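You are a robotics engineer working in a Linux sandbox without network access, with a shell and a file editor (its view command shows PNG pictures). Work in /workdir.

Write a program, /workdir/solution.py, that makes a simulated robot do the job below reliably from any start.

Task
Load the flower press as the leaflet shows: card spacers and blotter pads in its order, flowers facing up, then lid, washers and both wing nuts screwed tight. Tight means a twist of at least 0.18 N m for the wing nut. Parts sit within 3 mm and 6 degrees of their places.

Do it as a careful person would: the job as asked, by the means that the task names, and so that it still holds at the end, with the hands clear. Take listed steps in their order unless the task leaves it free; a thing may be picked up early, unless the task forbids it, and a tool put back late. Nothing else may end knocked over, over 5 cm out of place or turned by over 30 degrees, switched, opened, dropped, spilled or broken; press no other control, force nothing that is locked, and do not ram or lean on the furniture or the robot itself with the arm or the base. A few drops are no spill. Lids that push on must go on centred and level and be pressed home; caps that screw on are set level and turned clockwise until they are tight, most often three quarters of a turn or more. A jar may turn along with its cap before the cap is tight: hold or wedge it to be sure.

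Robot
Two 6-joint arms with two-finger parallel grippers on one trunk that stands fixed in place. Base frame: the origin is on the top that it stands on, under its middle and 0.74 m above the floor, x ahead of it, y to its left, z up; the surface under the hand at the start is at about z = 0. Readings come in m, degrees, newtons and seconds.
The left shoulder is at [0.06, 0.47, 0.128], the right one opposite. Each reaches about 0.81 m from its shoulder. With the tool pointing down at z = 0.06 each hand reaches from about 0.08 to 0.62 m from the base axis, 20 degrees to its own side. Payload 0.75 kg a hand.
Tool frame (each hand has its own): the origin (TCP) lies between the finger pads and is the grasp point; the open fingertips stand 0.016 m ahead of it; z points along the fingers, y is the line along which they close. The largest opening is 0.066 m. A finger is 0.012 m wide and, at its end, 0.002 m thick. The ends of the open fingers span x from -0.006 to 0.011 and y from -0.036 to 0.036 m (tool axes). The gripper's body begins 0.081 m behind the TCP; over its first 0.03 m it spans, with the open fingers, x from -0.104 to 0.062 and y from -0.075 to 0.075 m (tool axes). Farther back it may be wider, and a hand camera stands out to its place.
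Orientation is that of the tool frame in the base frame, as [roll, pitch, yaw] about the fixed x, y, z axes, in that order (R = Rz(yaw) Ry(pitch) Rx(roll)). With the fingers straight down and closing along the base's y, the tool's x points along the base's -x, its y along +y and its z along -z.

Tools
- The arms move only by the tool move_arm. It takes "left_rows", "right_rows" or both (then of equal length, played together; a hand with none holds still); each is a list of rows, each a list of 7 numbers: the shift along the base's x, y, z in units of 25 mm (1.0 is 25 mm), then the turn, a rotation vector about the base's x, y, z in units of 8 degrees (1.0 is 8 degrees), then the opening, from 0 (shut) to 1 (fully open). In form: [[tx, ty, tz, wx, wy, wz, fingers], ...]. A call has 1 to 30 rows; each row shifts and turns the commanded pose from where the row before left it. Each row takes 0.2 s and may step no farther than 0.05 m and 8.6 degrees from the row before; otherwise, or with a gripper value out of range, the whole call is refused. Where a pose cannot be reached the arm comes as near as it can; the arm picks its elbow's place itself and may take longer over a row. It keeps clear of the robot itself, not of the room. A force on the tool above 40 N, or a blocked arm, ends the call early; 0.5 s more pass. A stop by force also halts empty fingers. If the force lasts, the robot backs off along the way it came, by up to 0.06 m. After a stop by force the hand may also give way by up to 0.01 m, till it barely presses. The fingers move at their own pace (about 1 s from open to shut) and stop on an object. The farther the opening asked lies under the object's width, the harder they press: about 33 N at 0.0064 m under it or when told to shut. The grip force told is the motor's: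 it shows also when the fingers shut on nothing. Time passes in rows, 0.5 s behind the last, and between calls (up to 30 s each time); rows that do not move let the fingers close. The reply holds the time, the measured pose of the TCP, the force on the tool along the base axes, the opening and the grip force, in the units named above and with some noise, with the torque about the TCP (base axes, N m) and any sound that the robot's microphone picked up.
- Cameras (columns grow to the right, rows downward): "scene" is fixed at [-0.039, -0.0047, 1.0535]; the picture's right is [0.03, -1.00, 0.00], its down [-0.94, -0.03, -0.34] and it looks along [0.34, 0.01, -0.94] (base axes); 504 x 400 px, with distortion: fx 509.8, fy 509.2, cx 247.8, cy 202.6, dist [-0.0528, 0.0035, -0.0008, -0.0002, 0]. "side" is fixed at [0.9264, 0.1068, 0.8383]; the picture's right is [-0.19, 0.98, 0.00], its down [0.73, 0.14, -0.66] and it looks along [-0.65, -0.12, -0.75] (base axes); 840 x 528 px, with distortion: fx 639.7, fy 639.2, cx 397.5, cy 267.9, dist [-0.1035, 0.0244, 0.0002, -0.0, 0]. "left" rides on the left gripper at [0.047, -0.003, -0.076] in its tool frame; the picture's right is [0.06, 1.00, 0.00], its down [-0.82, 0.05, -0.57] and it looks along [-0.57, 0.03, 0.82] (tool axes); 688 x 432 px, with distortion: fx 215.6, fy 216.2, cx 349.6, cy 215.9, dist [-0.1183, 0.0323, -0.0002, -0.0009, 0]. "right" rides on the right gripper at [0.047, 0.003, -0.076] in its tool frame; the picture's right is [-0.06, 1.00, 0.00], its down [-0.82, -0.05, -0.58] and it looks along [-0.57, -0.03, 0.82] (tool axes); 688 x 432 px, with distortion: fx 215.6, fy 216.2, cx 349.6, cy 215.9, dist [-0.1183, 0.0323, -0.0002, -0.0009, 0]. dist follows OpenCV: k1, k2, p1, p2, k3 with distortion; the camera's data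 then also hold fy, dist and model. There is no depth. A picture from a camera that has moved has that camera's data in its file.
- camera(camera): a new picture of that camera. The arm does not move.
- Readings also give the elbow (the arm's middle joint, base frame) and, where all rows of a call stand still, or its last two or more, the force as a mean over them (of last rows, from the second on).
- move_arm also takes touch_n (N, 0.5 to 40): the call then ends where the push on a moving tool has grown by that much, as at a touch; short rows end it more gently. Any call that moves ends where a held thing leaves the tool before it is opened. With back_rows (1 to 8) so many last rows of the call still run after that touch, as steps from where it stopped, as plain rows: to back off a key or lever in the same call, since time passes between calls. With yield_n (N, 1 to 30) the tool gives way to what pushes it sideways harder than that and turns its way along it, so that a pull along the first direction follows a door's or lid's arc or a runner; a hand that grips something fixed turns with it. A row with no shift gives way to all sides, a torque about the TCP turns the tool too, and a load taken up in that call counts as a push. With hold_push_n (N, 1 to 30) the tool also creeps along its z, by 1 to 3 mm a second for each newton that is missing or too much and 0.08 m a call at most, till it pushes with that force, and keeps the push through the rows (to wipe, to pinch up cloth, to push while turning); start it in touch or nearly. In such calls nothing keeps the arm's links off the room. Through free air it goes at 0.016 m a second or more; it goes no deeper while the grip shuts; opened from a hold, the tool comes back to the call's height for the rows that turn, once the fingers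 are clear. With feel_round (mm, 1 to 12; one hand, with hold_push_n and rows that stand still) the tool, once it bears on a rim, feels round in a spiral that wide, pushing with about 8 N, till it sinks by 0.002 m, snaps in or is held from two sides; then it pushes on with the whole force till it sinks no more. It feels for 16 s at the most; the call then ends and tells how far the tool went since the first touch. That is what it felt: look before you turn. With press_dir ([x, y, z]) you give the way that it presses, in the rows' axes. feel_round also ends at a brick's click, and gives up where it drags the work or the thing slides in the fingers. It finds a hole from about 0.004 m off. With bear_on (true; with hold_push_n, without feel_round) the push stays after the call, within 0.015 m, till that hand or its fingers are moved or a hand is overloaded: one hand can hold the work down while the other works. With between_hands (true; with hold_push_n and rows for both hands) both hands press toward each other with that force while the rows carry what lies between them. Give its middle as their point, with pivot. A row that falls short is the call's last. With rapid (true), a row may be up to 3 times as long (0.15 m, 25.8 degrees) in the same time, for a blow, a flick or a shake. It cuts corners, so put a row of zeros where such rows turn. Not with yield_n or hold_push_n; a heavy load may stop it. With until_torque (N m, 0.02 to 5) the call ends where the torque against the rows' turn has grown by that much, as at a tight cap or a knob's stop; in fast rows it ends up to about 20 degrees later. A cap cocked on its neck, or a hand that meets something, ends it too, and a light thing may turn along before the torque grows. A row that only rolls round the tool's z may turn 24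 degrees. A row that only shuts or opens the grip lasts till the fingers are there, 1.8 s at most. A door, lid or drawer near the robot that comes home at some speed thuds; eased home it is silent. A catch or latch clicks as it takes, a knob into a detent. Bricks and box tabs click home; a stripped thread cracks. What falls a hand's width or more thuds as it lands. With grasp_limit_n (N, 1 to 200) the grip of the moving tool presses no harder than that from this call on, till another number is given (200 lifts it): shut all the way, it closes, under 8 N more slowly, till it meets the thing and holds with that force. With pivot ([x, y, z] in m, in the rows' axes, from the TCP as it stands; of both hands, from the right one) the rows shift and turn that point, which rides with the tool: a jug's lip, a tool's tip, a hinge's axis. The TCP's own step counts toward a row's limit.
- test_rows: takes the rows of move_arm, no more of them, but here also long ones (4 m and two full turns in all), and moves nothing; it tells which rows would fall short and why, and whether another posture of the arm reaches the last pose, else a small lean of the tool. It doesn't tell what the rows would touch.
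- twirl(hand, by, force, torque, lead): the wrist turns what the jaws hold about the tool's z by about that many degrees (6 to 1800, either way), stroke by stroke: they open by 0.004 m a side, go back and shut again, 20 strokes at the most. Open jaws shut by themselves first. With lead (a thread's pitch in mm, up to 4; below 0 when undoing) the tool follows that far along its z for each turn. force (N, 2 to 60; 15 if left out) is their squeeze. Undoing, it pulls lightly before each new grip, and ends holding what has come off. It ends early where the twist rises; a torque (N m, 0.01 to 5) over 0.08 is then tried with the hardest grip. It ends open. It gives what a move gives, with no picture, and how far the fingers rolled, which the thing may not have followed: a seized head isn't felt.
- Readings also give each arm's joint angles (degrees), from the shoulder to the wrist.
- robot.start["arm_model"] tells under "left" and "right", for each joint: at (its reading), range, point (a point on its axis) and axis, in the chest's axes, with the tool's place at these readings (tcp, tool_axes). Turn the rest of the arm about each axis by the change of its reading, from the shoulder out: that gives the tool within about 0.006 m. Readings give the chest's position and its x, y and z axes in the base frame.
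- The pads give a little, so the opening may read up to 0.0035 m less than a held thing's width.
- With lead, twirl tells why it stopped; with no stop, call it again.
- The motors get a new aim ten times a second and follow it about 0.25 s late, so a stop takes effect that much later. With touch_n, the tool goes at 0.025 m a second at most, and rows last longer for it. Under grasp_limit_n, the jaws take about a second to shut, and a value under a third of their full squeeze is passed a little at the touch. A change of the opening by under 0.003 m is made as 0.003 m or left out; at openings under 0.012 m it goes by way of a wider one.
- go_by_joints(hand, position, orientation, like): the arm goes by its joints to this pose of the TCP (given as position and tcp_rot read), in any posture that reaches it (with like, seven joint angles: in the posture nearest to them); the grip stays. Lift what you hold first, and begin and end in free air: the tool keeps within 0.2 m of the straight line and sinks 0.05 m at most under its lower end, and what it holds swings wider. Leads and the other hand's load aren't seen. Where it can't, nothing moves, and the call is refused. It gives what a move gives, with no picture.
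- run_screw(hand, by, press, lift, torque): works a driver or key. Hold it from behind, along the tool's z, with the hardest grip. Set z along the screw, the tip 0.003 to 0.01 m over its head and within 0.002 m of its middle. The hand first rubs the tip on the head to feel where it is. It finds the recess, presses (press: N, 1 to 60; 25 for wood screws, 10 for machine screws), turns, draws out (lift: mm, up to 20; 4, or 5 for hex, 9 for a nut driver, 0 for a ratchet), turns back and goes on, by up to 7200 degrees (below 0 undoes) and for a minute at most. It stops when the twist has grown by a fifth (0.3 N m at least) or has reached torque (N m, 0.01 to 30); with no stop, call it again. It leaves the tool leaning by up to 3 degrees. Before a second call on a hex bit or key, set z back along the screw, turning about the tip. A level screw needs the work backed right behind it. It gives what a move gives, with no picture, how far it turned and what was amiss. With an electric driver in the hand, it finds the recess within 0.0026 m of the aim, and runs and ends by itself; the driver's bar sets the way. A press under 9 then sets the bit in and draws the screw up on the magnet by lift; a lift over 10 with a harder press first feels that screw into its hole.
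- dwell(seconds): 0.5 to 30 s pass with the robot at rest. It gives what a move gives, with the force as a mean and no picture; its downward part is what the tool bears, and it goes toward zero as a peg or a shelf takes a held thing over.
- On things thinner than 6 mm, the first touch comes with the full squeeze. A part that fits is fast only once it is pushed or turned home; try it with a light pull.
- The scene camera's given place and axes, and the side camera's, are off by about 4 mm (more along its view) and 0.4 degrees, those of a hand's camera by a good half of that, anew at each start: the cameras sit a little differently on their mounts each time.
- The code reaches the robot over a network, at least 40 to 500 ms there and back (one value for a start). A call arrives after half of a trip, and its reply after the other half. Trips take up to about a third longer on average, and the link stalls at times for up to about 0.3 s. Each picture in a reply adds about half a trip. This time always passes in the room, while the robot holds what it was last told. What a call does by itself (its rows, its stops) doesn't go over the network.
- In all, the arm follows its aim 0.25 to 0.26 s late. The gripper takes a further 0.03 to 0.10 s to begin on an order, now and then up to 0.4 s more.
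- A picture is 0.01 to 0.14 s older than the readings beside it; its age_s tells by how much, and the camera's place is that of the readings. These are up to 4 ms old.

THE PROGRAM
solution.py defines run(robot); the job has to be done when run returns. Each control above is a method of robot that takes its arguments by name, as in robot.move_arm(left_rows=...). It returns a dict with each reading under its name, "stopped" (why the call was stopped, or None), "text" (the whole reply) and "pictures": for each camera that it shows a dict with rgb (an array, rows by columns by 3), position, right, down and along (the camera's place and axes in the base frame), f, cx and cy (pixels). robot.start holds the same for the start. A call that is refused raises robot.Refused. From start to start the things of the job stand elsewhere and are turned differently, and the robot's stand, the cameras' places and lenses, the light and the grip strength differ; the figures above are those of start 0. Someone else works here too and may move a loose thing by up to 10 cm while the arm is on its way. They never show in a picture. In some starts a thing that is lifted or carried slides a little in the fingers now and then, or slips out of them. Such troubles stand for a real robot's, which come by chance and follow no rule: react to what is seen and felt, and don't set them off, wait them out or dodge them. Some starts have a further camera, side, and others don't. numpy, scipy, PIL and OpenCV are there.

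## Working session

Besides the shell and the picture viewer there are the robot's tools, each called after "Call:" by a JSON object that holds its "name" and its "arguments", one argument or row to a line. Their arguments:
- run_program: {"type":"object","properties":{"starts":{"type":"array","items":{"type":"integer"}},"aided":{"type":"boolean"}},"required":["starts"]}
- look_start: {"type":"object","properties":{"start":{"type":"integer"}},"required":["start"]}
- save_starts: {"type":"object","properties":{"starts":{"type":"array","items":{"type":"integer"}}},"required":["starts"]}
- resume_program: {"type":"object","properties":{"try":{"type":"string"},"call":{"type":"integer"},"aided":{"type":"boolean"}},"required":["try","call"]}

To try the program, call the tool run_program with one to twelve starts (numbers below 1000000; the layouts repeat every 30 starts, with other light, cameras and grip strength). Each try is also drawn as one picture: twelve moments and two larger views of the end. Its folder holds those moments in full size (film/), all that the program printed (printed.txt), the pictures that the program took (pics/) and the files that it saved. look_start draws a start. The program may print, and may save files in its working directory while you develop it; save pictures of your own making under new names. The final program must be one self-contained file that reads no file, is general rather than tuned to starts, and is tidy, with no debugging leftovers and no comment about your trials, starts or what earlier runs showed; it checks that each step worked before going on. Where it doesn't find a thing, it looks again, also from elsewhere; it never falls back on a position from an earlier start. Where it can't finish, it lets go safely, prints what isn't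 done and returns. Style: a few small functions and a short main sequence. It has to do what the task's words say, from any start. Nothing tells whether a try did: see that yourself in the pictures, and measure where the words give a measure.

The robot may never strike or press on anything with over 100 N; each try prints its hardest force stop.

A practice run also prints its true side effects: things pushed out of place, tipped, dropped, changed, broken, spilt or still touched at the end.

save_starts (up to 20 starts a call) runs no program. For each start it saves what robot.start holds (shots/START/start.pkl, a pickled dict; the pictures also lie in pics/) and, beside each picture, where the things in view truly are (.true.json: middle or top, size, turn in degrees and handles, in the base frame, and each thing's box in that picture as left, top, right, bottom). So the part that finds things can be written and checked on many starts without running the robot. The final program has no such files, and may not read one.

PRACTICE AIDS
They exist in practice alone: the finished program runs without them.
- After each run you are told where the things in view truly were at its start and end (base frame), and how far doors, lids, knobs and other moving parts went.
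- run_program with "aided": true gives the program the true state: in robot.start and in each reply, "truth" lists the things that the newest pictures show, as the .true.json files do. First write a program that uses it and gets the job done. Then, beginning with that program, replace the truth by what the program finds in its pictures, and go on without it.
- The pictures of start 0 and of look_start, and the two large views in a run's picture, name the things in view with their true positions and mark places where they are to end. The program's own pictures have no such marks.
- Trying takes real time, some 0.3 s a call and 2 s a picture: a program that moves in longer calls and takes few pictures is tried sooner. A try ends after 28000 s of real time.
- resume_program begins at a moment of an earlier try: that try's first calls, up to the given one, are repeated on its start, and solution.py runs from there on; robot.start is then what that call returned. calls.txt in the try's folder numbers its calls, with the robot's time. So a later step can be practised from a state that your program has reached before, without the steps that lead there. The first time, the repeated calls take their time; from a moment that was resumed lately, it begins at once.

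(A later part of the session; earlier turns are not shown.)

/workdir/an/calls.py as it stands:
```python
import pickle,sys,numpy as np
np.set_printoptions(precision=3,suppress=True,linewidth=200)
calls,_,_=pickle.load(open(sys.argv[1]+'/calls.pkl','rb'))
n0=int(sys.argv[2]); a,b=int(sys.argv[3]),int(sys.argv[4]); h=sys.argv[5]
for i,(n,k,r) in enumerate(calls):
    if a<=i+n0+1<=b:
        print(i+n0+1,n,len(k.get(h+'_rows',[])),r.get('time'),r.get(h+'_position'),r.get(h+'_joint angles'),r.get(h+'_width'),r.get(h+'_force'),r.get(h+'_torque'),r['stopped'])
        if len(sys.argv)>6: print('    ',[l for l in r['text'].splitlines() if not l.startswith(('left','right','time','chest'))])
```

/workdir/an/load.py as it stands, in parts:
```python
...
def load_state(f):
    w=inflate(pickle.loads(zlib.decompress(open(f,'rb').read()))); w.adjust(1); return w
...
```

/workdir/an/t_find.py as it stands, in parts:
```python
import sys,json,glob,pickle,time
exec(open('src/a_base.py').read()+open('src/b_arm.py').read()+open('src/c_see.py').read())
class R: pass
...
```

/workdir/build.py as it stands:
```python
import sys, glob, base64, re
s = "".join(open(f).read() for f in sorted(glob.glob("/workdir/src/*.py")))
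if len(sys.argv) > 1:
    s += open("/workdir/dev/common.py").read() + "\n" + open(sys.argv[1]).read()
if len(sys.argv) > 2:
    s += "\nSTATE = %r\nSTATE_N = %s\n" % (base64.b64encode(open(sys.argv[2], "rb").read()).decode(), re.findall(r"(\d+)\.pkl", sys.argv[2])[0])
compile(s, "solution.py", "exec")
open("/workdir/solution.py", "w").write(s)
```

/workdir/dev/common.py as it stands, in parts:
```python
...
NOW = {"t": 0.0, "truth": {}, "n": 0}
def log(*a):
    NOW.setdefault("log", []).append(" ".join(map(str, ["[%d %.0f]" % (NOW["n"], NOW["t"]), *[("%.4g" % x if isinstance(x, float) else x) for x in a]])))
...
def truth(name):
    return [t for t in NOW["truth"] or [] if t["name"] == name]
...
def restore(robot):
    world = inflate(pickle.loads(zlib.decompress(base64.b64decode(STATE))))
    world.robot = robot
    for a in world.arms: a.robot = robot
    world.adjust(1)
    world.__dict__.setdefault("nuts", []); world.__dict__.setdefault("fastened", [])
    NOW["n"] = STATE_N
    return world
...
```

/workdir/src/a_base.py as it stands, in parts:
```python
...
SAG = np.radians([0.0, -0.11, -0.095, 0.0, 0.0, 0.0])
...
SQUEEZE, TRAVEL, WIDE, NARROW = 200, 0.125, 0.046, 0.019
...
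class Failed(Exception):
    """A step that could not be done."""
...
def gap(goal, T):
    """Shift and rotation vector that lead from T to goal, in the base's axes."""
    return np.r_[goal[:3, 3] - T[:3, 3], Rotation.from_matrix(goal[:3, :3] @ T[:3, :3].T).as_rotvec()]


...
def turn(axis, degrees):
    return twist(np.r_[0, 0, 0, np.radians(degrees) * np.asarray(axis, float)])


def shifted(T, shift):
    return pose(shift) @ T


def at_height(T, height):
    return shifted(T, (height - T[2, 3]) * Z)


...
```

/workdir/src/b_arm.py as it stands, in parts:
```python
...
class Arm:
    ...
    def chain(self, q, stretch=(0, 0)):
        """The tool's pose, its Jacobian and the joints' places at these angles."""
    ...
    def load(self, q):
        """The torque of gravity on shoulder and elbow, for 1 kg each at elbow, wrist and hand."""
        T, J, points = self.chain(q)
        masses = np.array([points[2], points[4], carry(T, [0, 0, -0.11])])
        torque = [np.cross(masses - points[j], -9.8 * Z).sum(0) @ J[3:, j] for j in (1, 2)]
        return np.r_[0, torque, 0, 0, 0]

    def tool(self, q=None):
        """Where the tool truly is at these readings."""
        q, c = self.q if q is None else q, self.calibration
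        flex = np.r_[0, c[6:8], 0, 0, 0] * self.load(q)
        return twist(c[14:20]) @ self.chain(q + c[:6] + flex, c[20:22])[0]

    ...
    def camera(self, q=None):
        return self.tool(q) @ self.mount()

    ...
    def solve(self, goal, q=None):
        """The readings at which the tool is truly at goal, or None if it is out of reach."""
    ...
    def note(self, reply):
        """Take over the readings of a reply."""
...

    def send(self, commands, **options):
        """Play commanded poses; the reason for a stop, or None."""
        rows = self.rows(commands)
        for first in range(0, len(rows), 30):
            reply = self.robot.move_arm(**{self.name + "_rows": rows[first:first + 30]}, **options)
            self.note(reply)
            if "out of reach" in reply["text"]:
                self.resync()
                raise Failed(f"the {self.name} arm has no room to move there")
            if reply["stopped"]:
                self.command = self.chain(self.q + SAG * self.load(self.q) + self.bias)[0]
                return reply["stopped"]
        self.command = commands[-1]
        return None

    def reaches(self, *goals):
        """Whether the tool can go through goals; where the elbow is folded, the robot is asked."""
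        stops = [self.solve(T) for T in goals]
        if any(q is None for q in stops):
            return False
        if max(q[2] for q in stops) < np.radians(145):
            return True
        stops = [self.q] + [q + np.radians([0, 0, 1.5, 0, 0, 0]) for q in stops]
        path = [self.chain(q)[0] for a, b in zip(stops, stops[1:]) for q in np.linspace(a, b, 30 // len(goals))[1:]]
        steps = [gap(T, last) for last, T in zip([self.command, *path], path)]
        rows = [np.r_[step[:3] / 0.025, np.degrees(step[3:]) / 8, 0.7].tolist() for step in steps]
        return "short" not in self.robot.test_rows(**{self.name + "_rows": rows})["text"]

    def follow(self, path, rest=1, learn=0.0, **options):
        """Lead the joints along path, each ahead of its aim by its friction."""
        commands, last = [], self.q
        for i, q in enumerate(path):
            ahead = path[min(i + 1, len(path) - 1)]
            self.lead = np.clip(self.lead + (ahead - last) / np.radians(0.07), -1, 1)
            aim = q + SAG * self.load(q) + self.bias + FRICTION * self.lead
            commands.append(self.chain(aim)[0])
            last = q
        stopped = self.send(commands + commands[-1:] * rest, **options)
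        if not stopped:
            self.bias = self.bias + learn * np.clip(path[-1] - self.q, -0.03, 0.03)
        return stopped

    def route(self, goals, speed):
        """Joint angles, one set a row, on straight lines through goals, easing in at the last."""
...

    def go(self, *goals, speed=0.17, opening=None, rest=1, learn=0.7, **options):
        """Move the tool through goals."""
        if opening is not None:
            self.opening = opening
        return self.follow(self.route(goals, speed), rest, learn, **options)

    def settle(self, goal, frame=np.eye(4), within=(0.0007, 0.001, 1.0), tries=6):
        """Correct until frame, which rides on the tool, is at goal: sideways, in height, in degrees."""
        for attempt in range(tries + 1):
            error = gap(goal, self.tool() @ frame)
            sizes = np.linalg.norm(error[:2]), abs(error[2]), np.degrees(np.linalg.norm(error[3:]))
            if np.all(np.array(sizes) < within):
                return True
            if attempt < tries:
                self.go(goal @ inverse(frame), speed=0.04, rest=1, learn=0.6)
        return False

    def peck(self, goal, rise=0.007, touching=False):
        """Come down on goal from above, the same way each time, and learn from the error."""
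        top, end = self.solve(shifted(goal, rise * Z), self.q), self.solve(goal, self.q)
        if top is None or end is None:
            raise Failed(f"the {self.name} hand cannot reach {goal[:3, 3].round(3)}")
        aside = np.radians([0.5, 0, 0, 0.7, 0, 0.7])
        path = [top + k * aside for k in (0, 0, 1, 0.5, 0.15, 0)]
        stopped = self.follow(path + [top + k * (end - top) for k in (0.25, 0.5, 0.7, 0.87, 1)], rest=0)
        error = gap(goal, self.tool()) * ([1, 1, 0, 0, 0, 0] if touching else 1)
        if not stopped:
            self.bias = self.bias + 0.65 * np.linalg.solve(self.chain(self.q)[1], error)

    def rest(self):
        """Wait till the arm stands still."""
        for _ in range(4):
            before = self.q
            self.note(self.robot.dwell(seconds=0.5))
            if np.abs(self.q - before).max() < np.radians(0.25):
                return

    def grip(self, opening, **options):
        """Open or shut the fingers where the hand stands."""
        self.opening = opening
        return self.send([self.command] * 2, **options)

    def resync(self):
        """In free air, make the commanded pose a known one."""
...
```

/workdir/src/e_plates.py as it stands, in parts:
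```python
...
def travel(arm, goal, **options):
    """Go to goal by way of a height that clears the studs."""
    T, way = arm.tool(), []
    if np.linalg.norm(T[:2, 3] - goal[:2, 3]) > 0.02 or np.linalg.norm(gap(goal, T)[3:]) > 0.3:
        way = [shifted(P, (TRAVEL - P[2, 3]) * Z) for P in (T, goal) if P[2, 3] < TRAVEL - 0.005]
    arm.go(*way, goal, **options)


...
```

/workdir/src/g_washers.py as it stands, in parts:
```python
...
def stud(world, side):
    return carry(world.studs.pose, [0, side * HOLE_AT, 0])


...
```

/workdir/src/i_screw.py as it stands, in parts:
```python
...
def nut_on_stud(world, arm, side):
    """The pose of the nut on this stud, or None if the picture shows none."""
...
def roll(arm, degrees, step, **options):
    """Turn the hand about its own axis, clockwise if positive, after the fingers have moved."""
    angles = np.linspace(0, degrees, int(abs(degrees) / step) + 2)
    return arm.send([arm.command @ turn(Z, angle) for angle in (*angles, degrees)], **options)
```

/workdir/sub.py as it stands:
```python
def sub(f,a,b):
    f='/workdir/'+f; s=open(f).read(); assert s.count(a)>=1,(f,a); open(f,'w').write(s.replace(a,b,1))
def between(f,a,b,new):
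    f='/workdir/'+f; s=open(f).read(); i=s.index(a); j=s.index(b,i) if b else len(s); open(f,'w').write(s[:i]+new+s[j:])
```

Call:
{"name": "resume_program", "arguments": {
  "try": "017_start2",
  "call": 481,
  "aided": true
}}

```text
start 2: the program ran to its end; ended at 1046 s after 76 calls; force stops 0; side effects: none; picture: runs/018_start2/film.png
truly, at the start (base frame, m): card spacer middle [0.342, 0.235, 0.022], turned -90.0 degrees; blotter pad middle [0.419, -0.345, 0.022], turned -90.0 degrees; card spacer middle [0.265, -0.345, 0.022], turned -90.0 degrees; blotter pad middle [0.265, 0.235, 0.022], turned -90.0 degrees; card spacer middle [0.496, 0.235, 0.022], turned -90.0 degrees; blotter pad middle [0.42, -0.055, 0.022], turned -90.0 degrees; card spacer middle [0.342, -0.345, 0.022], turned -90.0 degrees; blotter pad middle [0.419, 0.235, 0.022], turned -90.0 degrees; card spacer middle [0.496, -0.345, 0.022], turned -90.0 degrees; press lid middle [0.498, -0.055, 0.025], turned -90.0 degrees; nylon washer middle [0.41, 0.092, 0.022], turned -90.0 degrees; nylon washer middle [0.41, -0.202, 0.022], turned -90.0 degrees; wing nut middle [0.285, -0.086, 0.017], turned 96.0 degrees; wing nut middle [0.206, -0.405, 0.006], turned -121.0 degrees; press base middle [0.33, -0.055, 0.049], turned -90.0 degrees; flower press board middle [0.38, -0.055, 0.01], turned -90.0 degrees
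truly, at the end (base frame, m): card spacer middle [0.33, -0.057, 0.06], turned -91.0 degrees; blotter pad middle [0.331, -0.054, 0.032], turned -90.0 degrees; card spacer middle [0.329, -0.054, 0.028], turned -90.0 degrees; blotter pad middle [0.329, -0.056, 0.04], turned -90.0 degrees; card spacer middle [0.33, -0.055, 0.044], turned -91.0 degrees; blotter pad middle [0.33, -0.056, 0.048], turned -90.0 degrees; card spacer middle [0.329, -0.054, 0.036], turned -90.0 degrees; blotter pad middle [0.33, -0.057, 0.056], turned -91.0 degrees; card spacer middle [0.33, -0.055, 0.052], turned -91.0 degrees; press lid middle [0.33, -0.056, 0.067], turned -91.0 degrees; nylon washer middle [0.331, 0.014, 0.074], turned -89.0 degrees; nylon washer middle [0.329, -0.126, 0.074], turned -87.0 degrees; wing nut middle [0.329, -0.125, 0.085], turned -96.0 degrees; wing nut middle [0.205, -0.406, 0.006], turned -121.0 degrees; press base middle [0.33, -0.055, 0.049], turned -91.0 degrees; flower press board middle [0.38, -0.055, 0.01], turned -90.0 degrees
```

```bash
cd /workdir; cat runs/018_start2/log.txt | cut -c1-220
```

```text
[482 846] first [ 0.5  -1.89 18.6 ] 151.7 0.0328 [-1.1 -0.6  6.2] [-0.1  -0.18  0.08]
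[483 847] open [-0.49 -1.28 15.92] 151.9 0.0458 [0.9 0.  1.2] [ 0.   -0.01 -0.01]
[485 849] on stud [ 0.44 -0.45 -4.24] -7.825 0.2295 fit 0.9152
[485 849] [([0.33, -0.126, 0.09], -8.0, 0)]
[488 866] straddle [ 0.31 -0.27  0.81 -0.93 -2.45 -5.78]
[489 875] stroke [-1.44 -0.24 12.96] 159.7 0.0188 [-0.3  1.8  0.5] [-0.05  0.01  0.07]
[491 885] stroke [-2.01 -0.68 11.74] 159.4 0.0188 [-0.4  0.7  0.6] [ 0.02 -0.02  0.04]
[493 896] stroke [-2.2  -0.34 11.48] 159.7 0.019 [ 1.3 -0.5 -0.5] [ 0.06 -0.01  0.06]
[495 906] stroke [-1.56 -1.53 10.94] 159.6 0.0196 [-0.7  1.   0.7] [ 0.02 -0.04  0.01]
[496 906] [([0.329, -0.126, 0.088], -66.0, 0)]
[499 912] on stud [-0.04  0.23 -4.35] 114.8 0.02944 fit 0.8001
[499 912] [([0.329, -0.126, 0.088], -66.0, 0)]
[501 918] straddle [-0.52 -0.94 -1.39 -4.05  1.86  2.8 ]
[502 921] straddle [ 0.07 -0.33  0.07 -2.33  1.47 -0.14]
[503 927] stroke [-0.52 -0.95 14.3 ] 159.6 0.0186 [-1.1  0.3  0.9] [-0.01 -0.04  0.03]
[505 938] stroke [-1.11 -0.27 12.81] 159.9 0.0192 [-0.2  0.9 -1.5] [ 0.03 -0.02  0.09]
[507 948] stroke [-0.18 -1.41 11.8 ] 159.9 0.0192 [-0.7 -0.4  0.5] [0.09 0.02 0.06]
[509 959] stroke [-0.63 -1.54 11.81] 159.9 0.0188 [-0.8  0.2 -0.4] [0.   0.03 0.04]
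[510 959] [([0.329, -0.126, 0.086], -62.0, 0)]
[513 965] on stud [ 0.26  0.45 -7.08] 118.5 0.06853 fit 0.7928
[513 965] [([0.329, -0.126, 0.086], -62.0, 0)]
[515 971] straddle [-0.87 -0.28 -0.65 -0.76  2.82 -1.36]
[516 977] stroke [ 0.45 -0.95 12.47] 159.9 0.0192 [-1.2  0.   0.9] [-0.03  0.03  0.02]
[518 988] stroke [ 0.02 -0.71 11.04] 159.9 0.0196 [-0.7  0.9 -0.2] [-0.02 -0.01  0.09]
[520 995] STOP move_arm stopped in row 7 (right hand): the torque grew by the amount asked; the commanded pose is now the measured one
[520 995] stroke [ 0.23  0.02 10.17] -2.303 0.0188 [ 0.2 -0.6  0.2] [ 0.06  0.01 -0.04]
[521 995] [([0.329, -0.126, 0.085], -95.0, 0)]
[521 995] taken
[523 998] rest [ 0.33 -0.32 10.28] -2.72 0.0188 [ 0.4 -0.5 -0.2] [ 0.02 -0.03 -0.02]
[525 1001] more [ 0.33 -0.33 10.28] -1.83 0.0188 [-0.4 -0.1 -1.6] [0.02 0.   0.02]
[527 1004] more [ 0.74  0.28 10.2 ] -0.4369 0.0188 [-0.2  0.5 -0.9] [-0.01 -0.05  0.  ]
[529 1007] more [ 0.53 -0.32 10.21] 1.197 0.0188 [-0.5 -0.5  0. ] [ 0.01 -0.02  0.01]
[531 1010] more [ 0.77 -1.18  9.88] 2.901 0.0188 [-0.5 -0.1  0. ] [ 0.03 -0.03  0.07]
[533 1013] more [ 0.86 -0.32  9.72] 4.215 0.0188 [-0.1  0.6 -0.8] [0.04 0.01 0.01]
[536 1017] more [ 0.87 -0.67  9.8 ] 5.567 0.0188 [1.  1.8 0.8] [-0.04  0.03  0.02]
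[538 1020] more [ 0.37 -1.33  9.81] 7.036 0.0188 [-0.1 -1.6  0. ] [0.03 0.01 0.01]
[540 1023] more [ 0.8  -1.09  9.91] 8.635 0.0188 [-0.7 -1.2 -0.3] [0.   0.02 0.02]
[542 1026] more [ 1.16 -1.2  10.17] 10.5 0.0188 [ 0.1 -0.7 -0.2] [ 0.04 -0.02  0.03]
[544 1028] more [ 1.67 -1.1  10.06] 11.68 0.0188 [ 1.2  1.3 -0.3] [ 0.02 -0.01  0.03]
[546 1032] more [ 1.56 -1.32 10.07] 13 0.0192 [0.7 0.9 1. ] [ 0.03 -0.04  0.06]
[548 1034] more [ 1.34 -1.22  9.88] 14.68 0.0196 [0.  0.6 0.9] [ 0.05 -0.05  0.09]
[550 1038] more [ 1.43 -1.22  9.77] 15.99 0.0198 [-0.5  0.3  3.3] [-0.08  0.    0.15]
[552 1040] more [ 1.31 -1.21  9.8 ] 17.4 0.0198 [1.3 2.  0.2] [-0.04 -0.02  0.14]
[553 1040] [([0.329, -0.125, 0.085], -96.0, 0)]
[556 1044] on stud [ 0.12  0.7  -7.69] 84.17 0.3176 fit 0.8743
[556 1044] [([0.329, -0.125, 0.085], -96.0, 0)]
```

```bash
cd /workdir; ls runs/018_start2; cat > dev/t9.py <<'E'
def nutz():
    t = [t for t in truth("wing nut") if t["centre"][2] > .05] + truth("press base")
    return [(x["centre"], x["yaw"], x["tilt"]) for x in t]
def main(robot):
    global VERBOSE
    VERBOSE = False
    world = restore(robot)
    side = -1; arm = world.arms[1]
    def state(): return (arm.tool()[:3, 3] - stud(world, side)) * 1e3, np.degrees(arm.q[5]), np.degrees(gap(arm.command, arm.chain(arm.q)[0])[5]), arm.width, arm.force, arm.torque
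    roll(arm, 16, 3)
    for k in range(30):
        roll(arm, 2.5, 1)
        arm.rest(); robot.camera(camera="right"); log("more", *state(), nutz())
        if k == 0: log(truth("wing nut"), NOW["reply"]["text"])
        if abs(arm.torque[2]) > 1.2: break
    arm.grip(WIDE)
    nut = nut_on_stud(world, arm, side); log(nutz())
    travel(arm, at_height(arm.tool(), .16))
E
python3 build.py dev/t9.py runs/018_start2/state_seat_521.pkl
```

```text
calls.pkl
calls.txt
film
film.png
log.txt
pics
printed.txt
solution.py
state_seat_521.pkl
```

Call:
{"name": "resume_program", "arguments": {
  "try": "018_start2",
  "call": 521,
  "aided": true
}}

```text
start 2: the program ran to its end; ended at 1134 s after 111 calls; force stops 0; side effects: none; picture: runs/019_start2/film.png
truly, at the start (base frame, m): card spacer middle [0.342, 0.235, 0.022], turned -90.0 degrees; blotter pad middle [0.419, -0.345, 0.022], turned -90.0 degrees; card spacer middle [0.265, -0.345, 0.022], turned -90.0 degrees; blotter pad middle [0.265, 0.235, 0.022], turned -90.0 degrees; card spacer middle [0.496, 0.235, 0.022], turned -90.0 degrees; blotter pad middle [0.42, -0.055, 0.022], turned -90.0 degrees; card spacer middle [0.342, -0.345, 0.022], turned -90.0 degrees; blotter pad middle [0.419, 0.235, 0.022], turned -90.0 degrees; card spacer middle [0.496, -0.345, 0.022], turned -90.0 degrees; press lid middle [0.498, -0.055, 0.025], turned -90.0 degrees; nylon washer middle [0.41, 0.092, 0.022], turned -90.0 degrees; nylon washer middle [0.41, -0.202, 0.022], turned -90.0 degrees; wing nut middle [0.285, -0.086, 0.017], turned 96.0 degrees; wing nut middle [0.206, -0.405, 0.006], turned -121.0 degrees; press base middle [0.33, -0.055, 0.049], turned -90.0 degrees; flower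 press board middle [0.38, -0.055, 0.01], turned -90.0 degrees
truly, at the end (base frame, m): card spacer middle [0.331, -0.056, 0.06], turned -91.0 degrees; blotter pad middle [0.331, -0.054, 0.032], turned -90.0 degrees; card spacer middle [0.329, -0.054, 0.028], turned -90.0 degrees; blotter pad middle [0.33, -0.056, 0.04], turned -90.0 degrees; card spacer middle [0.331, -0.054, 0.044], turned -91.0 degrees; blotter pad middle [0.331, -0.055, 0.048], turned -90.0 degrees; card spacer middle [0.329, -0.054, 0.036], turned -90.0 degrees; blotter pad middle [0.33, -0.056, 0.056], turned -91.0 degrees; card spacer middle [0.33, -0.054, 0.052], turned -91.0 degrees; press lid middle [0.33, -0.056, 0.067], turned -91.0 degrees; nylon washer middle [0.331, 0.015, 0.074], turned -89.0 degrees; nylon washer middle [0.329, -0.125, 0.074], turned -87.0 degrees; wing nut middle [0.33, -0.125, 0.085], turned -163.0 degrees; wing nut middle [0.205, -0.406, 0.006], turned -121.0 degrees; press base middle [0.33, -0.055, 0.049], turned -90.0 degrees; flower press board middle [0.38, -0.055, 0.01], turned -90.0 degrees
```

```bash
cd /workdir; cat runs/019_start2/log.txt | cut -c1-520
```

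```text
[525 1001] more [ 1.69 -0.96  9.91] 14.41 -1.4 0.0194 [ 1.1 -0.9 -0.3] [-0.09  0.    0.13] [([0.329, -0.126, 0.085], -95.0, 0), ([0.33, -0.056, 0.049], -91.0, 0)]
[525 1001] [{'name': 'wing nut', 'centre': [0.329, -0.126, 0.085], 'size': [0.034, 0.015, 0.019], 'yaw': -95.0, 'tilt': 0, 'foot_top_z': [0.076, 0.095]}, {'name': 'wing nut', 'centre': [0.205, -0.406, 0.006], 'size': [0.034, 0.015, 0.019], 'yaw': -121.0, 'tilt': 98, 'foot_top_z': [-0.006, 0.018]}] taken
[528 1005] more [ 1.28 -1.19 10.03] 17.52 -0.8086 0.0198 [-0.1 -0.3  0.7] [ 0.07 -0.05  0.13] [([0.329, -0.126, 0.085], -97.0, 0), ([0.33, -0.056, 0.049], -91.0, 0)]
[531 1009] more [ 1.48 -1.09  9.88] 19.59 -1.277 0.0196 [-1.2  0.8  2.7] [-0.1   0.01  0.13] [([0.33, -0.125, 0.085], -99.0, 0), ([0.33, -0.055, 0.049], -91.0, 0)]
[534 1013] more [ 1.2  -1.09  9.79] 21.92 -1.41 0.0198 [ 0.5 -0.2  0.2] [ 0.03 -0.02  0.18] [([0.329, -0.125, 0.085], -101.0, 0), ([0.33, -0.055, 0.049], -91.0, 0)]
[537 1016] more [ 1.23 -1.1   9.82] 24.43 -1.426 0.0198 [-1.1  0.4  3. ] [-0.14  0.02  0.19] [([0.329, -0.125, 0.085], -103.0, 0), ([0.33, -0.055, 0.049], -91.0, 0)]
[540 1020] more [ 0.93 -1.2   9.92] 27.03 -1.325 0.0198 [ 0.4 -0.9  0.3] [ 0.03 -0.08  0.19] [([0.329, -0.125, 0.085], -106.0, 0), ([0.33, -0.055, 0.049], -91.0, 0)]
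[543 1023] more [ 1.   -1.07  9.81] 29.77 -1.069 0.0198 [-0.3 -0.7  2.6] [-0.08  0.03  0.2 ] [([0.329, -0.125, 0.085], -109.0, 0), ([0.33, -0.055, 0.049], -91.0, 0)]
[546 1027] more [ 0.92 -0.98  9.79] 32.01 -1.31 0.0198 [0.4 1.  2.8] [-0.13  0.    0.27] [([0.329, -0.125, 0.085], -111.0, 0), ([0.33, -0.055, 0.049], -91.0, 0)]
[549 1031] more [ 0.74 -0.86  9.71] 34.28 -1.578 0.02 [ 0.7 -1.   0.5] [ 0.04 -0.07  0.26] [([0.329, -0.125, 0.085], -113.0, 0), ([0.33, -0.055, 0.049], -91.0, 0)]
[552 1034] more [ 0.66 -0.96  9.72] 36.92 -1.516 0.02 [-0.5  0.6  1. ] [-0.06 -0.03  0.2 ] [([0.329, -0.125, 0.085], -115.0, 0), ([0.33, -0.055, 0.049], -91.0, 0)]
[555 1038] more [ 0.57 -0.86  9.69] 39.52 -1.42 0.02 [0.1 0.5 2.6] [-0.07  0.    0.24] [([0.33, -0.125, 0.085], -118.0, 0), ([0.33, -0.055, 0.049], -91.0, 0)]
[558 1042] more [ 0.39 -0.74  9.71] 41.82 -1.619 0.02 [ 0.4 -1.4 -0.1] [ 0.04 -0.07  0.35] [([0.329, -0.125, 0.085], -120.0, 0), ([0.33, -0.055, 0.049], -91.0, 0)]
[561 1045] more [ 0.29 -0.81  9.74] 44.3 -1.61 0.0204 [-1.   0.2  0.6] [ 0.04 -0.08  0.3 ] [([0.329, -0.125, 0.085], -122.0, 0), ([0.33, -0.055, 0.049], -91.0, 0)]
[565 1050] more [ 0.01 -1.01  9.58] 47.03 -1.53 0.0206 [-0.8 -1.3 -2. ] [ 0.02 -0.07  0.26] [([0.33, -0.125, 0.085], -124.0, 0), ([0.33, -0.055, 0.049], -91.0, 0)]
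[569 1055] more [ 0.   -1.07  9.65] 49.48 -1.584 0.0204 [-0.7  0.   1.7] [-0.04  0.06  0.25] [([0.33, -0.125, 0.085], -127.0, 0), ([0.33, -0.055, 0.049], -91.0, 0)]
[572 1058] more [ 0.02 -1.11  9.61] 51.83 -1.739 0.0204 [-1.1 -0.8  2.4] [-0.02  0.03  0.35] [([0.33, -0.125, 0.085], -129.0, 0), ([0.33, -0.055, 0.049], -91.0, 0)]
[576 1064] more [-0.03 -0.97  9.6 ] 54.74 -1.352 0.0206 [ 0.2 -1.8  1.8] [-0.07  0.03  0.26] [([0.33, -0.124, 0.085], -132.0, 0), ([0.33, -0.054, 0.049], -91.0, 0)]
[580 1068] more [-0.12 -1.05  9.62] 57 -1.61 0.0206 [-0.5 -0.3  2.6] [-0.09  0.02  0.25] [([0.33, -0.124, 0.085], -134.0, 0), ([0.33, -0.054, 0.049], -91.0, 0)]
[584 1073] more [-0.13 -1.    9.71] 59.34 -1.764 0.0206 [-0.1 -1.2  2.3] [-0.06  0.03  0.3 ] [([0.33, -0.124, 0.085], -136.0, 0), ([0.33, -0.054, 0.049], -91.0, 0)]
[588 1078] more [-0.27 -0.93  9.7 ] 62.2 -1.427 0.0206 [-0.1 -1.   2.8] [-0.08 -0.03  0.29] [([0.33, -0.124, 0.085], -139.0, 0), ([0.33, -0.054, 0.049], -91.0, 0)]
[592 1083] more [-0.38 -0.92  9.71] 64.73 -1.457 0.0208 [-0.8 -1.7  1. ] [-0.09  0.01  0.32] [([0.33, -0.124, 0.085], -141.0, 0), ([0.33, -0.054, 0.049], -91.0, 0)]
[596 1088] more [-0.49 -0.82  9.69] 66.98 -1.722 0.0208 [-0.7 -0.5  1.6] [-0.08  0.03  0.33] [([0.33, -0.124, 0.085], -143.0, 0), ([0.33, -0.054, 0.049], -91.0, 0)]
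[600 1093] more [-0.32 -0.73 10.08] 69.21 -1.948 0.0208 [-0.2 -0.4 -0.4] [ 0.02 -0.13  0.35] [([0.33, -0.124, 0.085], -146.0, 1), ([0.33, -0.054, 0.049], -91.0, 1)]
[604 1098] more [-0.51 -0.63 10.06] 71.67 -2.019 0.0206 [-0.5 -1.   0. ] [-0.03 -0.1   0.39] [([0.33, -0.124, 0.085], -148.0, 1), ([0.33, -0.054, 0.049], -91.0, 1)]
[608 1103] more [-0.59 -0.65  9.96] 74.22 -1.971 0.0206 [-0.8 -0.4  2.7] [-0.08  0.    0.36] [([0.33, -0.124, 0.085], -151.0, 1), ([0.331, -0.054, 0.049], -91.0, 1)]
[612 1108] more [-0.78 -0.58  9.98] 76.7 -2.059 0.0206 [-0.9 -0.3  3. ] [-0.1  -0.02  0.39] [([0.33, -0.124, 0.085], -153.0, 1), ([0.331, -0.054, 0.049], -91.0, 1)]
[616 1113] more [-0.89 -0.49  9.95] 79.24 -2.098 0.0206 [-1.1 -0.3  1.8] [-0.1   0.03  0.4 ] [([0.33, -0.124, 0.085], -156.0, 0), ([0.331, -0.054, 0.049], -91.0, 0)]
[620 1118] more [-1.07 -0.44 10.17] 81.51 -2.285 0.0206 [ 0.2  0.4 -0.7] [ 0.   -0.12  0.41] [([0.33, -0.124, 0.085], -158.0, 1), ([0.331, -0.054, 0.049], -91.0, 1)]
[624 1122] more [-1.09 -0.3  10.15] 84.3 -2.073 0.0208 [-1.6 -1.2  2.2] [-0.1   0.04  0.42] [([0.33, -0.124, 0.085], -160.0, 1), ([0.331, -0.054, 0.049], -91.0, 1)]
[628 1127] more [-1.04 -0.25 10.24] 86.51 -2.377 0.0208 [ 0.  -1.2 -0.2] [-0.03 -0.06  0.45] [([0.33, -0.124, 0.085], -163.0, 1), ([0.331, -0.054, 0.049], -91.0, 1)]
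[631 1131] on stud [  0.92   0.73 -10.3 ] 18.26 0.197 fit 0.8934
[631 1131] [([0.33, -0.125, 0.085], -163.0, 0), ([0.33, -0.055, 0.049], -90.0, 0)]
```

```bash
cd /workdir
cat mm.py crop.py; ls shots/0 shots/14; cat an/load.py
```

```text
import sys,glob,numpy as np,cv2
from PIL import Image
# usage: mm.py out cols scale files...
out,cols,sc=sys.argv[1],int(sys.argv[2]),float(sys.argv[3]); fs=sys.argv[4:]
ims=[]
for f in fs:
    im=np.array(Image.open(f).convert('RGB')); im=cv2.resize(im,None,fx=sc,fy=sc,interpolation=cv2.INTER_AREA if sc<1 else cv2.INTER_CUBIC)
    cv2.putText(im,f.split('/')[-1][:-4],(3,14),0,0.5,(255,255,0),1); ims.append(im)
H=max(i.shape[0] for i in ims);W=max(i.shape[1] for i in ims)
rows=(len(ims)+cols-1)//cols
c=np.zeros((rows*H,cols*W,3),np.uint8)
for k,im in enumerate(ims): c[k//cols*H:k//cols*H+im.shape[0],k%cols*W:k%cols*W+im.shape[1]]=im
Image.fromarray(c).save(out)
import sys,numpy as np,cv2
from PIL import Image
# usage: crop.py out cols half scale file:x:y ...
out,cols,h,sc=sys.argv[1],int(sys.argv[2]),int(sys.argv[3]),float(sys.argv[4])
ims=[]
for a in sys.argv[5:]:
    f,x,y=a.split(':'); im=np.array(Image.open(f).convert('RGB'))
    im=cv2.getRectSubPix(im,(2*h+1,2*h+1),(float(x),float(y)))
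    im=cv2.resize(im,None,fx=sc,fy=sc,interpolation=cv2.INTER_CUBIC); cv2.putText(im,f.split('/')[-1][:-4],(3,14),0,0.5,(255,255,0),1); ims.append(im)
H,W=ims[0].shape[:2];rows=(len(ims)+cols-1)//cols
c=np.zeros((rows*H,cols*W,3),np.uint8)
for k,im in enumerate(ims): c[k//cols*H:k//cols*H+H,k%cols*W:k%cols*W+W]=im
Image.fromarray(c).save(out)
shots/0:
pics
start.pkl

shots/14:
pics
start.pkl
import pickle,sys,glob,json,zlib
from PIL import Image
exec(open('/workdir/solution.py').read())
def picture(f):
    d=json.load(open(f[:-4]+'.json')); d['rgb']=np.array(Image.open(f).convert('RGB')); return d
def load_state(f):
    w=inflate(pickle.loads(zlib.decompress(open(f,'rb').read()))); w.adjust(1); return w
def load_views(run,w):
    calls,views,start=pickle.load(open(run+'/calls.pkl','rb'))
    files=[f for f in sorted(glob.glob(run+'/pics/*.png')) if not f.split('/')[-1].startswith('000') and ('left' in f or 'right' in f)]
    files=files[-len(views):]
    for f,(n,name,q,P,b) in zip(files,views):
        a=[a for a in w.arms if a.name==name][0]; a.q=q
        v=View(picture(f),a); v.file=f; v.n=n
        yield v
def cut(v,c,half,scale,draw=()):
    M=np.array([[scale,0,(half-c[0])*scale],[0,scale,(half-c[1])*scale]],float)
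    im=cv2.warpAffine(v.image.astype(np.uint8),M,(2*half*scale,)*2,flags=cv2.INTER_CUBIC)
    for pts,col in draw:
        for p in np.reshape(pts,(-1,2)): cv2.circle(im,tuple(np.round(M@np.r_[p,1]).astype(int).tolist()),1,col,-1)
    cv2.putText(im,v.file.split('/')[-1][:5] if hasattr(v,'file') else '',(2,10),0,.35,(255,255,0))
    return im
def sheet(ims,cols,out):
    ims=ims+[np.zeros_like(ims[0])]*(-len(ims)%cols)
    Image.fromarray(np.vstack([np.hstack(ims[i:i+cols]) for i in range(0,len(ims),cols)])).save(out)
```

View /workdir/start0/pics/000_side.png

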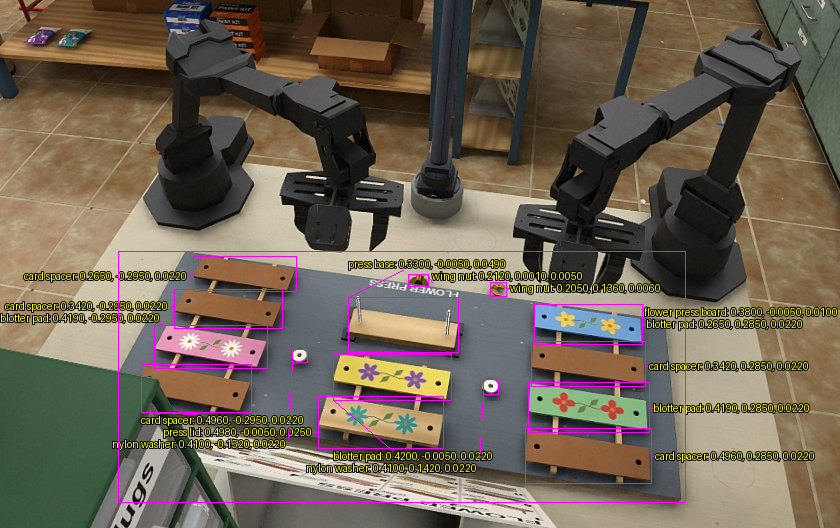

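```bash
cd /workdir; grep -H "STOP\|SOUND" runs/*/log.txt | cut -c1-220; for r in runs/01[0-2]*; do echo $r $(grep -c placed $r/log.txt) $(tail -1 $r/printed.txt | cut -c1-100); done; grep "held\|gripped" runs/011_start5/log.txt | cut -c1-150 | head -40
```

```text
runs/018_start2/log.txt:[520 995] STOP move_arm stopped in row 7 (right hand): the torque grew by the amount asked; the commanded pose is now the measured one
runs/010_start0
runs/010_start2
runs/010_start5
runs/011_start0 9 <run_path>.Failed: the right hand cannot reach [ 0.5 -0. 0.13]
runs/011_start2 10
runs/011_start5 10
runs/012_start0 0
runs/012_start14 0
runs/012_start15 0
runs/012_start21 0
runs/012_start28 0
runs/012_start5 0
[51 97] gripped card 0.0468 33.5 [-0.81 -0.45  0.61 -5.91  1.69  2.85]
[58 107] held [  -4.45    0.19    4.45 2027.71 2025.01  372.95] 0.925
[82 140] gripped pink 0.0468 32.5 [-0.01 -0.35 -0.52 -4.41  6.09 -2.72]
[89 150] held [  -4.52    0.05    4.59 2028.   2031.74  367.98] 1
[111 180] gripped card 0.0468 33.2 [-0.52 -0.08  0.63  0.45  3.24 -2.39]
[118 191] held [  -3.75    0.16    3.93 2032.2  2031.93  365.63] 0.9744
[142 225] gripped blue 0.0468 32.8 [0.78 0.54 0.28 6.47 1.73 4.15]
[149 235] held [   -4.34     0.57     4.16 -2031.46  2025.62  -372.85] 1
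[173 268] gripped card 0.0468 32.7 [ 0.71  0.26  0.25  4.19  0.92 -3.43]
[180 279] held [   -4.22     0.59     4.08 -2038.2   2025.19  -363.76] 1
[204 314] gripped yellow 0.0468 32.5 [ 0.02 -1.37 -0.43 -0.11 -0.94  2.95]
[211 324] held [  -5.63    0.06    8.06 2069.96 2078.99  319.68] 1
[233 354] gripped card 0.0468 33 [ 1.1  -0.34  0.13 -2.22 -1.32  2.46]
[240 364] held [  -4.78    0.1     4.38 2036.12 2023.08  366.25] 0.9231
[262 397] gripped green 0.0468 33 [-0.16 -0.56 -0.14  0.59  0.88 -1.84]
[269 407] held [   -3.55     0.7      4.85 -2038.68  2034.55  -348.16] 0.9333
[290 436] gripped card 0.0468 32.9 [-0.61  1.55 -0.02  6.8   1.97  4.82]
[297 446] held [   -5.16     0.68     3.51 -2032.01  2025.98  -356.9 ] 1
[318 480] gripped lid 0.0468 32.4 [-0.38 -0.28  0.93 -3.52  3.12 -1.73]
[325 491] held [  -1.54   -0.03   -2.1  2024.66 2030.2   365.33] 0.9841grep: runs/010_start0/log.txt: No such file or directory
grep: runs/010_start2/log.txt: No such file or directory
grep: runs/010_start5/log.txt: No such file or directory
```

```bash
cd /workdir; python3 - <<'E'
exec(open('an/load.py').read())
w=load_state('runs/018_start2/state_seat_521.pkl'); a=w.arms[1]
print('bias',np.degrees(a.bias),'lead',a.lead,'cmd-meas',gap(a.command,a.chain(a.q)[0])*1e3)
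w=load_state('runs/017_start2/state_touch_481.pkl'); a=w.arms[1]
print('bias',np.degrees(a.bias),'lead',a.lead,'cmd-meas',gap(a.command,a.chain(a.q)[0])*1e3)
E
python3 an/calls.py runs/018_start2 481 516 523 right; python3 an/calls.py runs/019_start2 521 628 640 right;  python3 - <<'E'
import pickle,numpy as np
calls,_,_=pickle.load(open('/workdir/runs/019_start2/calls.pkl','rb'))
print(np.sum(calls[-1][1]['right_rows'],0)*25)
E
```

```text
bias [-0.11  0.13 -0.05 -0.21 -0.05 -0.04] lead [-1.    1.    1.   -1.   -1.   -0.93] cmd-meas [  3.41   1.99  10.49  20.37 -19.61  -0.07]
bias [-0.18 -0.14  0.6   0.05 -0.41 -0.12] lead [-1.  1.  1.  1. -1.  1.] cmd-meas [ 1.17 -1.57 -0.18  7.07 -1.1  -8.86]
516 move_arm 21 977.2 [0.3304, -0.125, 0.0962] [53.3, 18.8, 0.0, 90.1, -3.3, 70.7, 159.9] 0.0192 [-1.2, 0.0, 0.9] [-0.03, 0.03, 0.02] None
517 move_arm 13 981.1 [0.3305, -0.1251, 0.0953] [53.1, 18.8, 0.0, 90.3, -2.8, 70.5, -61.0] 0.0462 [-0.5, -0.7, 0.5] [-0.02, 0.08, -0.03] None
518 move_arm 21 988.1 [0.33, -0.1247, 0.0948] [53.4, 18.9, 0.0, 90.3, -3.4, 70.5, 159.9] 0.0196 [-0.7, 0.9, -0.2] [-0.02, -0.01, 0.09] None
519 move_arm 13 991.9 [0.3292, -0.1268, 0.0935] [53.1, 18.9, 0.0, 90.5, -2.8, 70.8, -61.2] 0.0464 [-1.1, -0.8, -0.6] [-0.02, 0.04, -0.01] None
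520 move_arm 21 994.7 [0.3302, -0.124, 0.0939] [53.3, 18.9, 0.0, 90.5, -3.0, 70.1, -2.3] 0.0188 [0.2, -0.6, 0.2] [0.06, 0.01, -0.04] stopped in row 7 (right hand): the torque grew by the amount asked; the commanded pose is now the measured one
521 camera 0 None None None None None None None
522 dwell 0 996.5 [0.3302, -0.1244, 0.0939] [53.3, 18.9, 0.0, 90.4, -3.0, 70.2, -2.7] 0.0188 [-0.3, 0.1, -0.4] [0.0, -0.03, -0.01] None
523 dwell 0 997.8 [0.3303, -0.1244, 0.094] [53.3, 18.9, 0.0, 90.4, -3.0, 70.2, -2.7] 0.0188 [0.4, -0.5, -0.2] [0.02, -0.03, -0.02] None
628 camera 0 None None None None None None None
629 move_arm 2 1129.6 [0.3298, -0.1236, 0.0938] [53.4, 18.2, 0.0, 91.5, -3.0, 68.5, 87.5] 0.0458 [0.9, 0.4, -0.6] [-0.05, 0.0, 0.01] None
630 dwell 0 1130.9 [0.3298, -0.1237, 0.0937] [53.3, 18.2, 0.0, 91.5, -3.0, 68.5, 87.5] 0.0458 [0.4, -0.1, 0.5] [-0.04, -0.01, -0.02] None
631 camera 0 None None None None None None None
632 move_arm 4 1134.2 [0.3307, -0.1256, 0.1564] [53.1, 14.8, 0.0, 84.2, -2.7, 78.8, 86.1] 0.0458 [0.0, 0.3, -0.8] [0.03, -0.05, 0.0] None
[-0.49450044 -0.78974049 71.24237262  4.42468396 -4.08045305  2.99093846
 69.6969697 ]
```

```bash
cd /workdir; cp -r src src_bak_ctx4; cat sub.py; python3 - <<'E'
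from sub import *
f='src/b_arm.py'
between(f,'    def send(self','    def reaches(self','''    def send(self, commands, **options):
        """Play commanded poses; whether the torque that was asked for ended the move."""
        rows = self.rows(commands)
        for first in range(0, len(rows), 30):
            reply = self.robot.move_arm(**{self.name + "_rows": rows[first:first + 30]}, **options)
            self.note(reply)
            if "out of reach" in reply["text"]:
                self.resync()
                raise Failed(f"the {self.name} arm has no room to move there")
            if reply["stopped"]:
                self.command = self.chain(self.q + SAG * self.load(self.q) + self.bias)[0]
                if "torque grew" in reply["stopped"]:
                    return True
                raise Failed(reply["stopped"].split(";")[0])
        self.command = commands[-1]
        return False

''')
sub(f,'''        stopped = self.send(commands + commands[-1:] * rest, **options)
        if not stopped:
            self.bias = self.bias + learn * np.clip(path[-1] - self.q, -0.03, 0.03)
        return stopped
''','''        self.send(commands + commands[-1:] * rest)
        self.bias = self.bias + learn * np.clip(path[-1] - self.q, -0.03, 0.03)
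''')
sub(f,'def follow(self, path, rest=1, learn=0.0, **options):','def follow(self, path, rest=1, learn=0.0):')
sub(f,'''rest=1, learn=0.7, **options):''','''learn=0.7):''')
sub(f,'''        return self.follow(self.route(goals, speed), rest, learn, **options)''','''        self.follow(self.route(goals, speed), learn=learn)''')
sub(f,'speed=0.04, rest=1, learn=0.6','speed=0.04, learn=0.6')
sub(f,'''        stopped = self.follow(path''','''        self.follow(path''')
sub(f,'''        if not stopped:
            self.bias = self.bias + 0.65 * np.linalg.solve(self.chain(self.q)[1], error)
''','''        self.bias = self.bias + 0.65 * np.linalg.solve(self.chain(self.q)[1], error)

    def roll(self, degrees, step, opening, shift=np.zeros(3), **options):
        """Set the fingers, then turn the hand about its own axis, clockwise if positive."""
        self.opening, start = opening, shifted(self.command, shift)
        angles = np.linspace(0, degrees, int(abs(degrees) / step) + 2)
        return self.send([start @ turn(Z, angle) for angle in (*angles, degrees)], **options)
''')
sub(f,'''        return self.send([self.command] * 2, **options)''','''        self.send([self.command] * 2, **options)''')
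E
grep -n "def grip" -A6 src/b_arm.py
```

```text
def sub(f,a,b):
    f='/workdir/'+f; s=open(f).read(); assert s.count(a)>=1,(f,a); open(f,'w').write(s.replace(a,b,1))
def between(f,a,b,new):
    f='/workdir/'+f; s=open(f).read(); i=s.index(a); j=s.index(b,i) if b else len(s); open(f,'w').write(s[:i]+new+s[j:])
219:    def grip(self, opening, **options):
220-        """Open or shut the fingers where the hand stands."""
221-        self.opening = opening
222-        self.send([self.command] * 2, **options)
223-
224-    def resync(self):
225-        """In free air, make the commanded pose a known one."""
```

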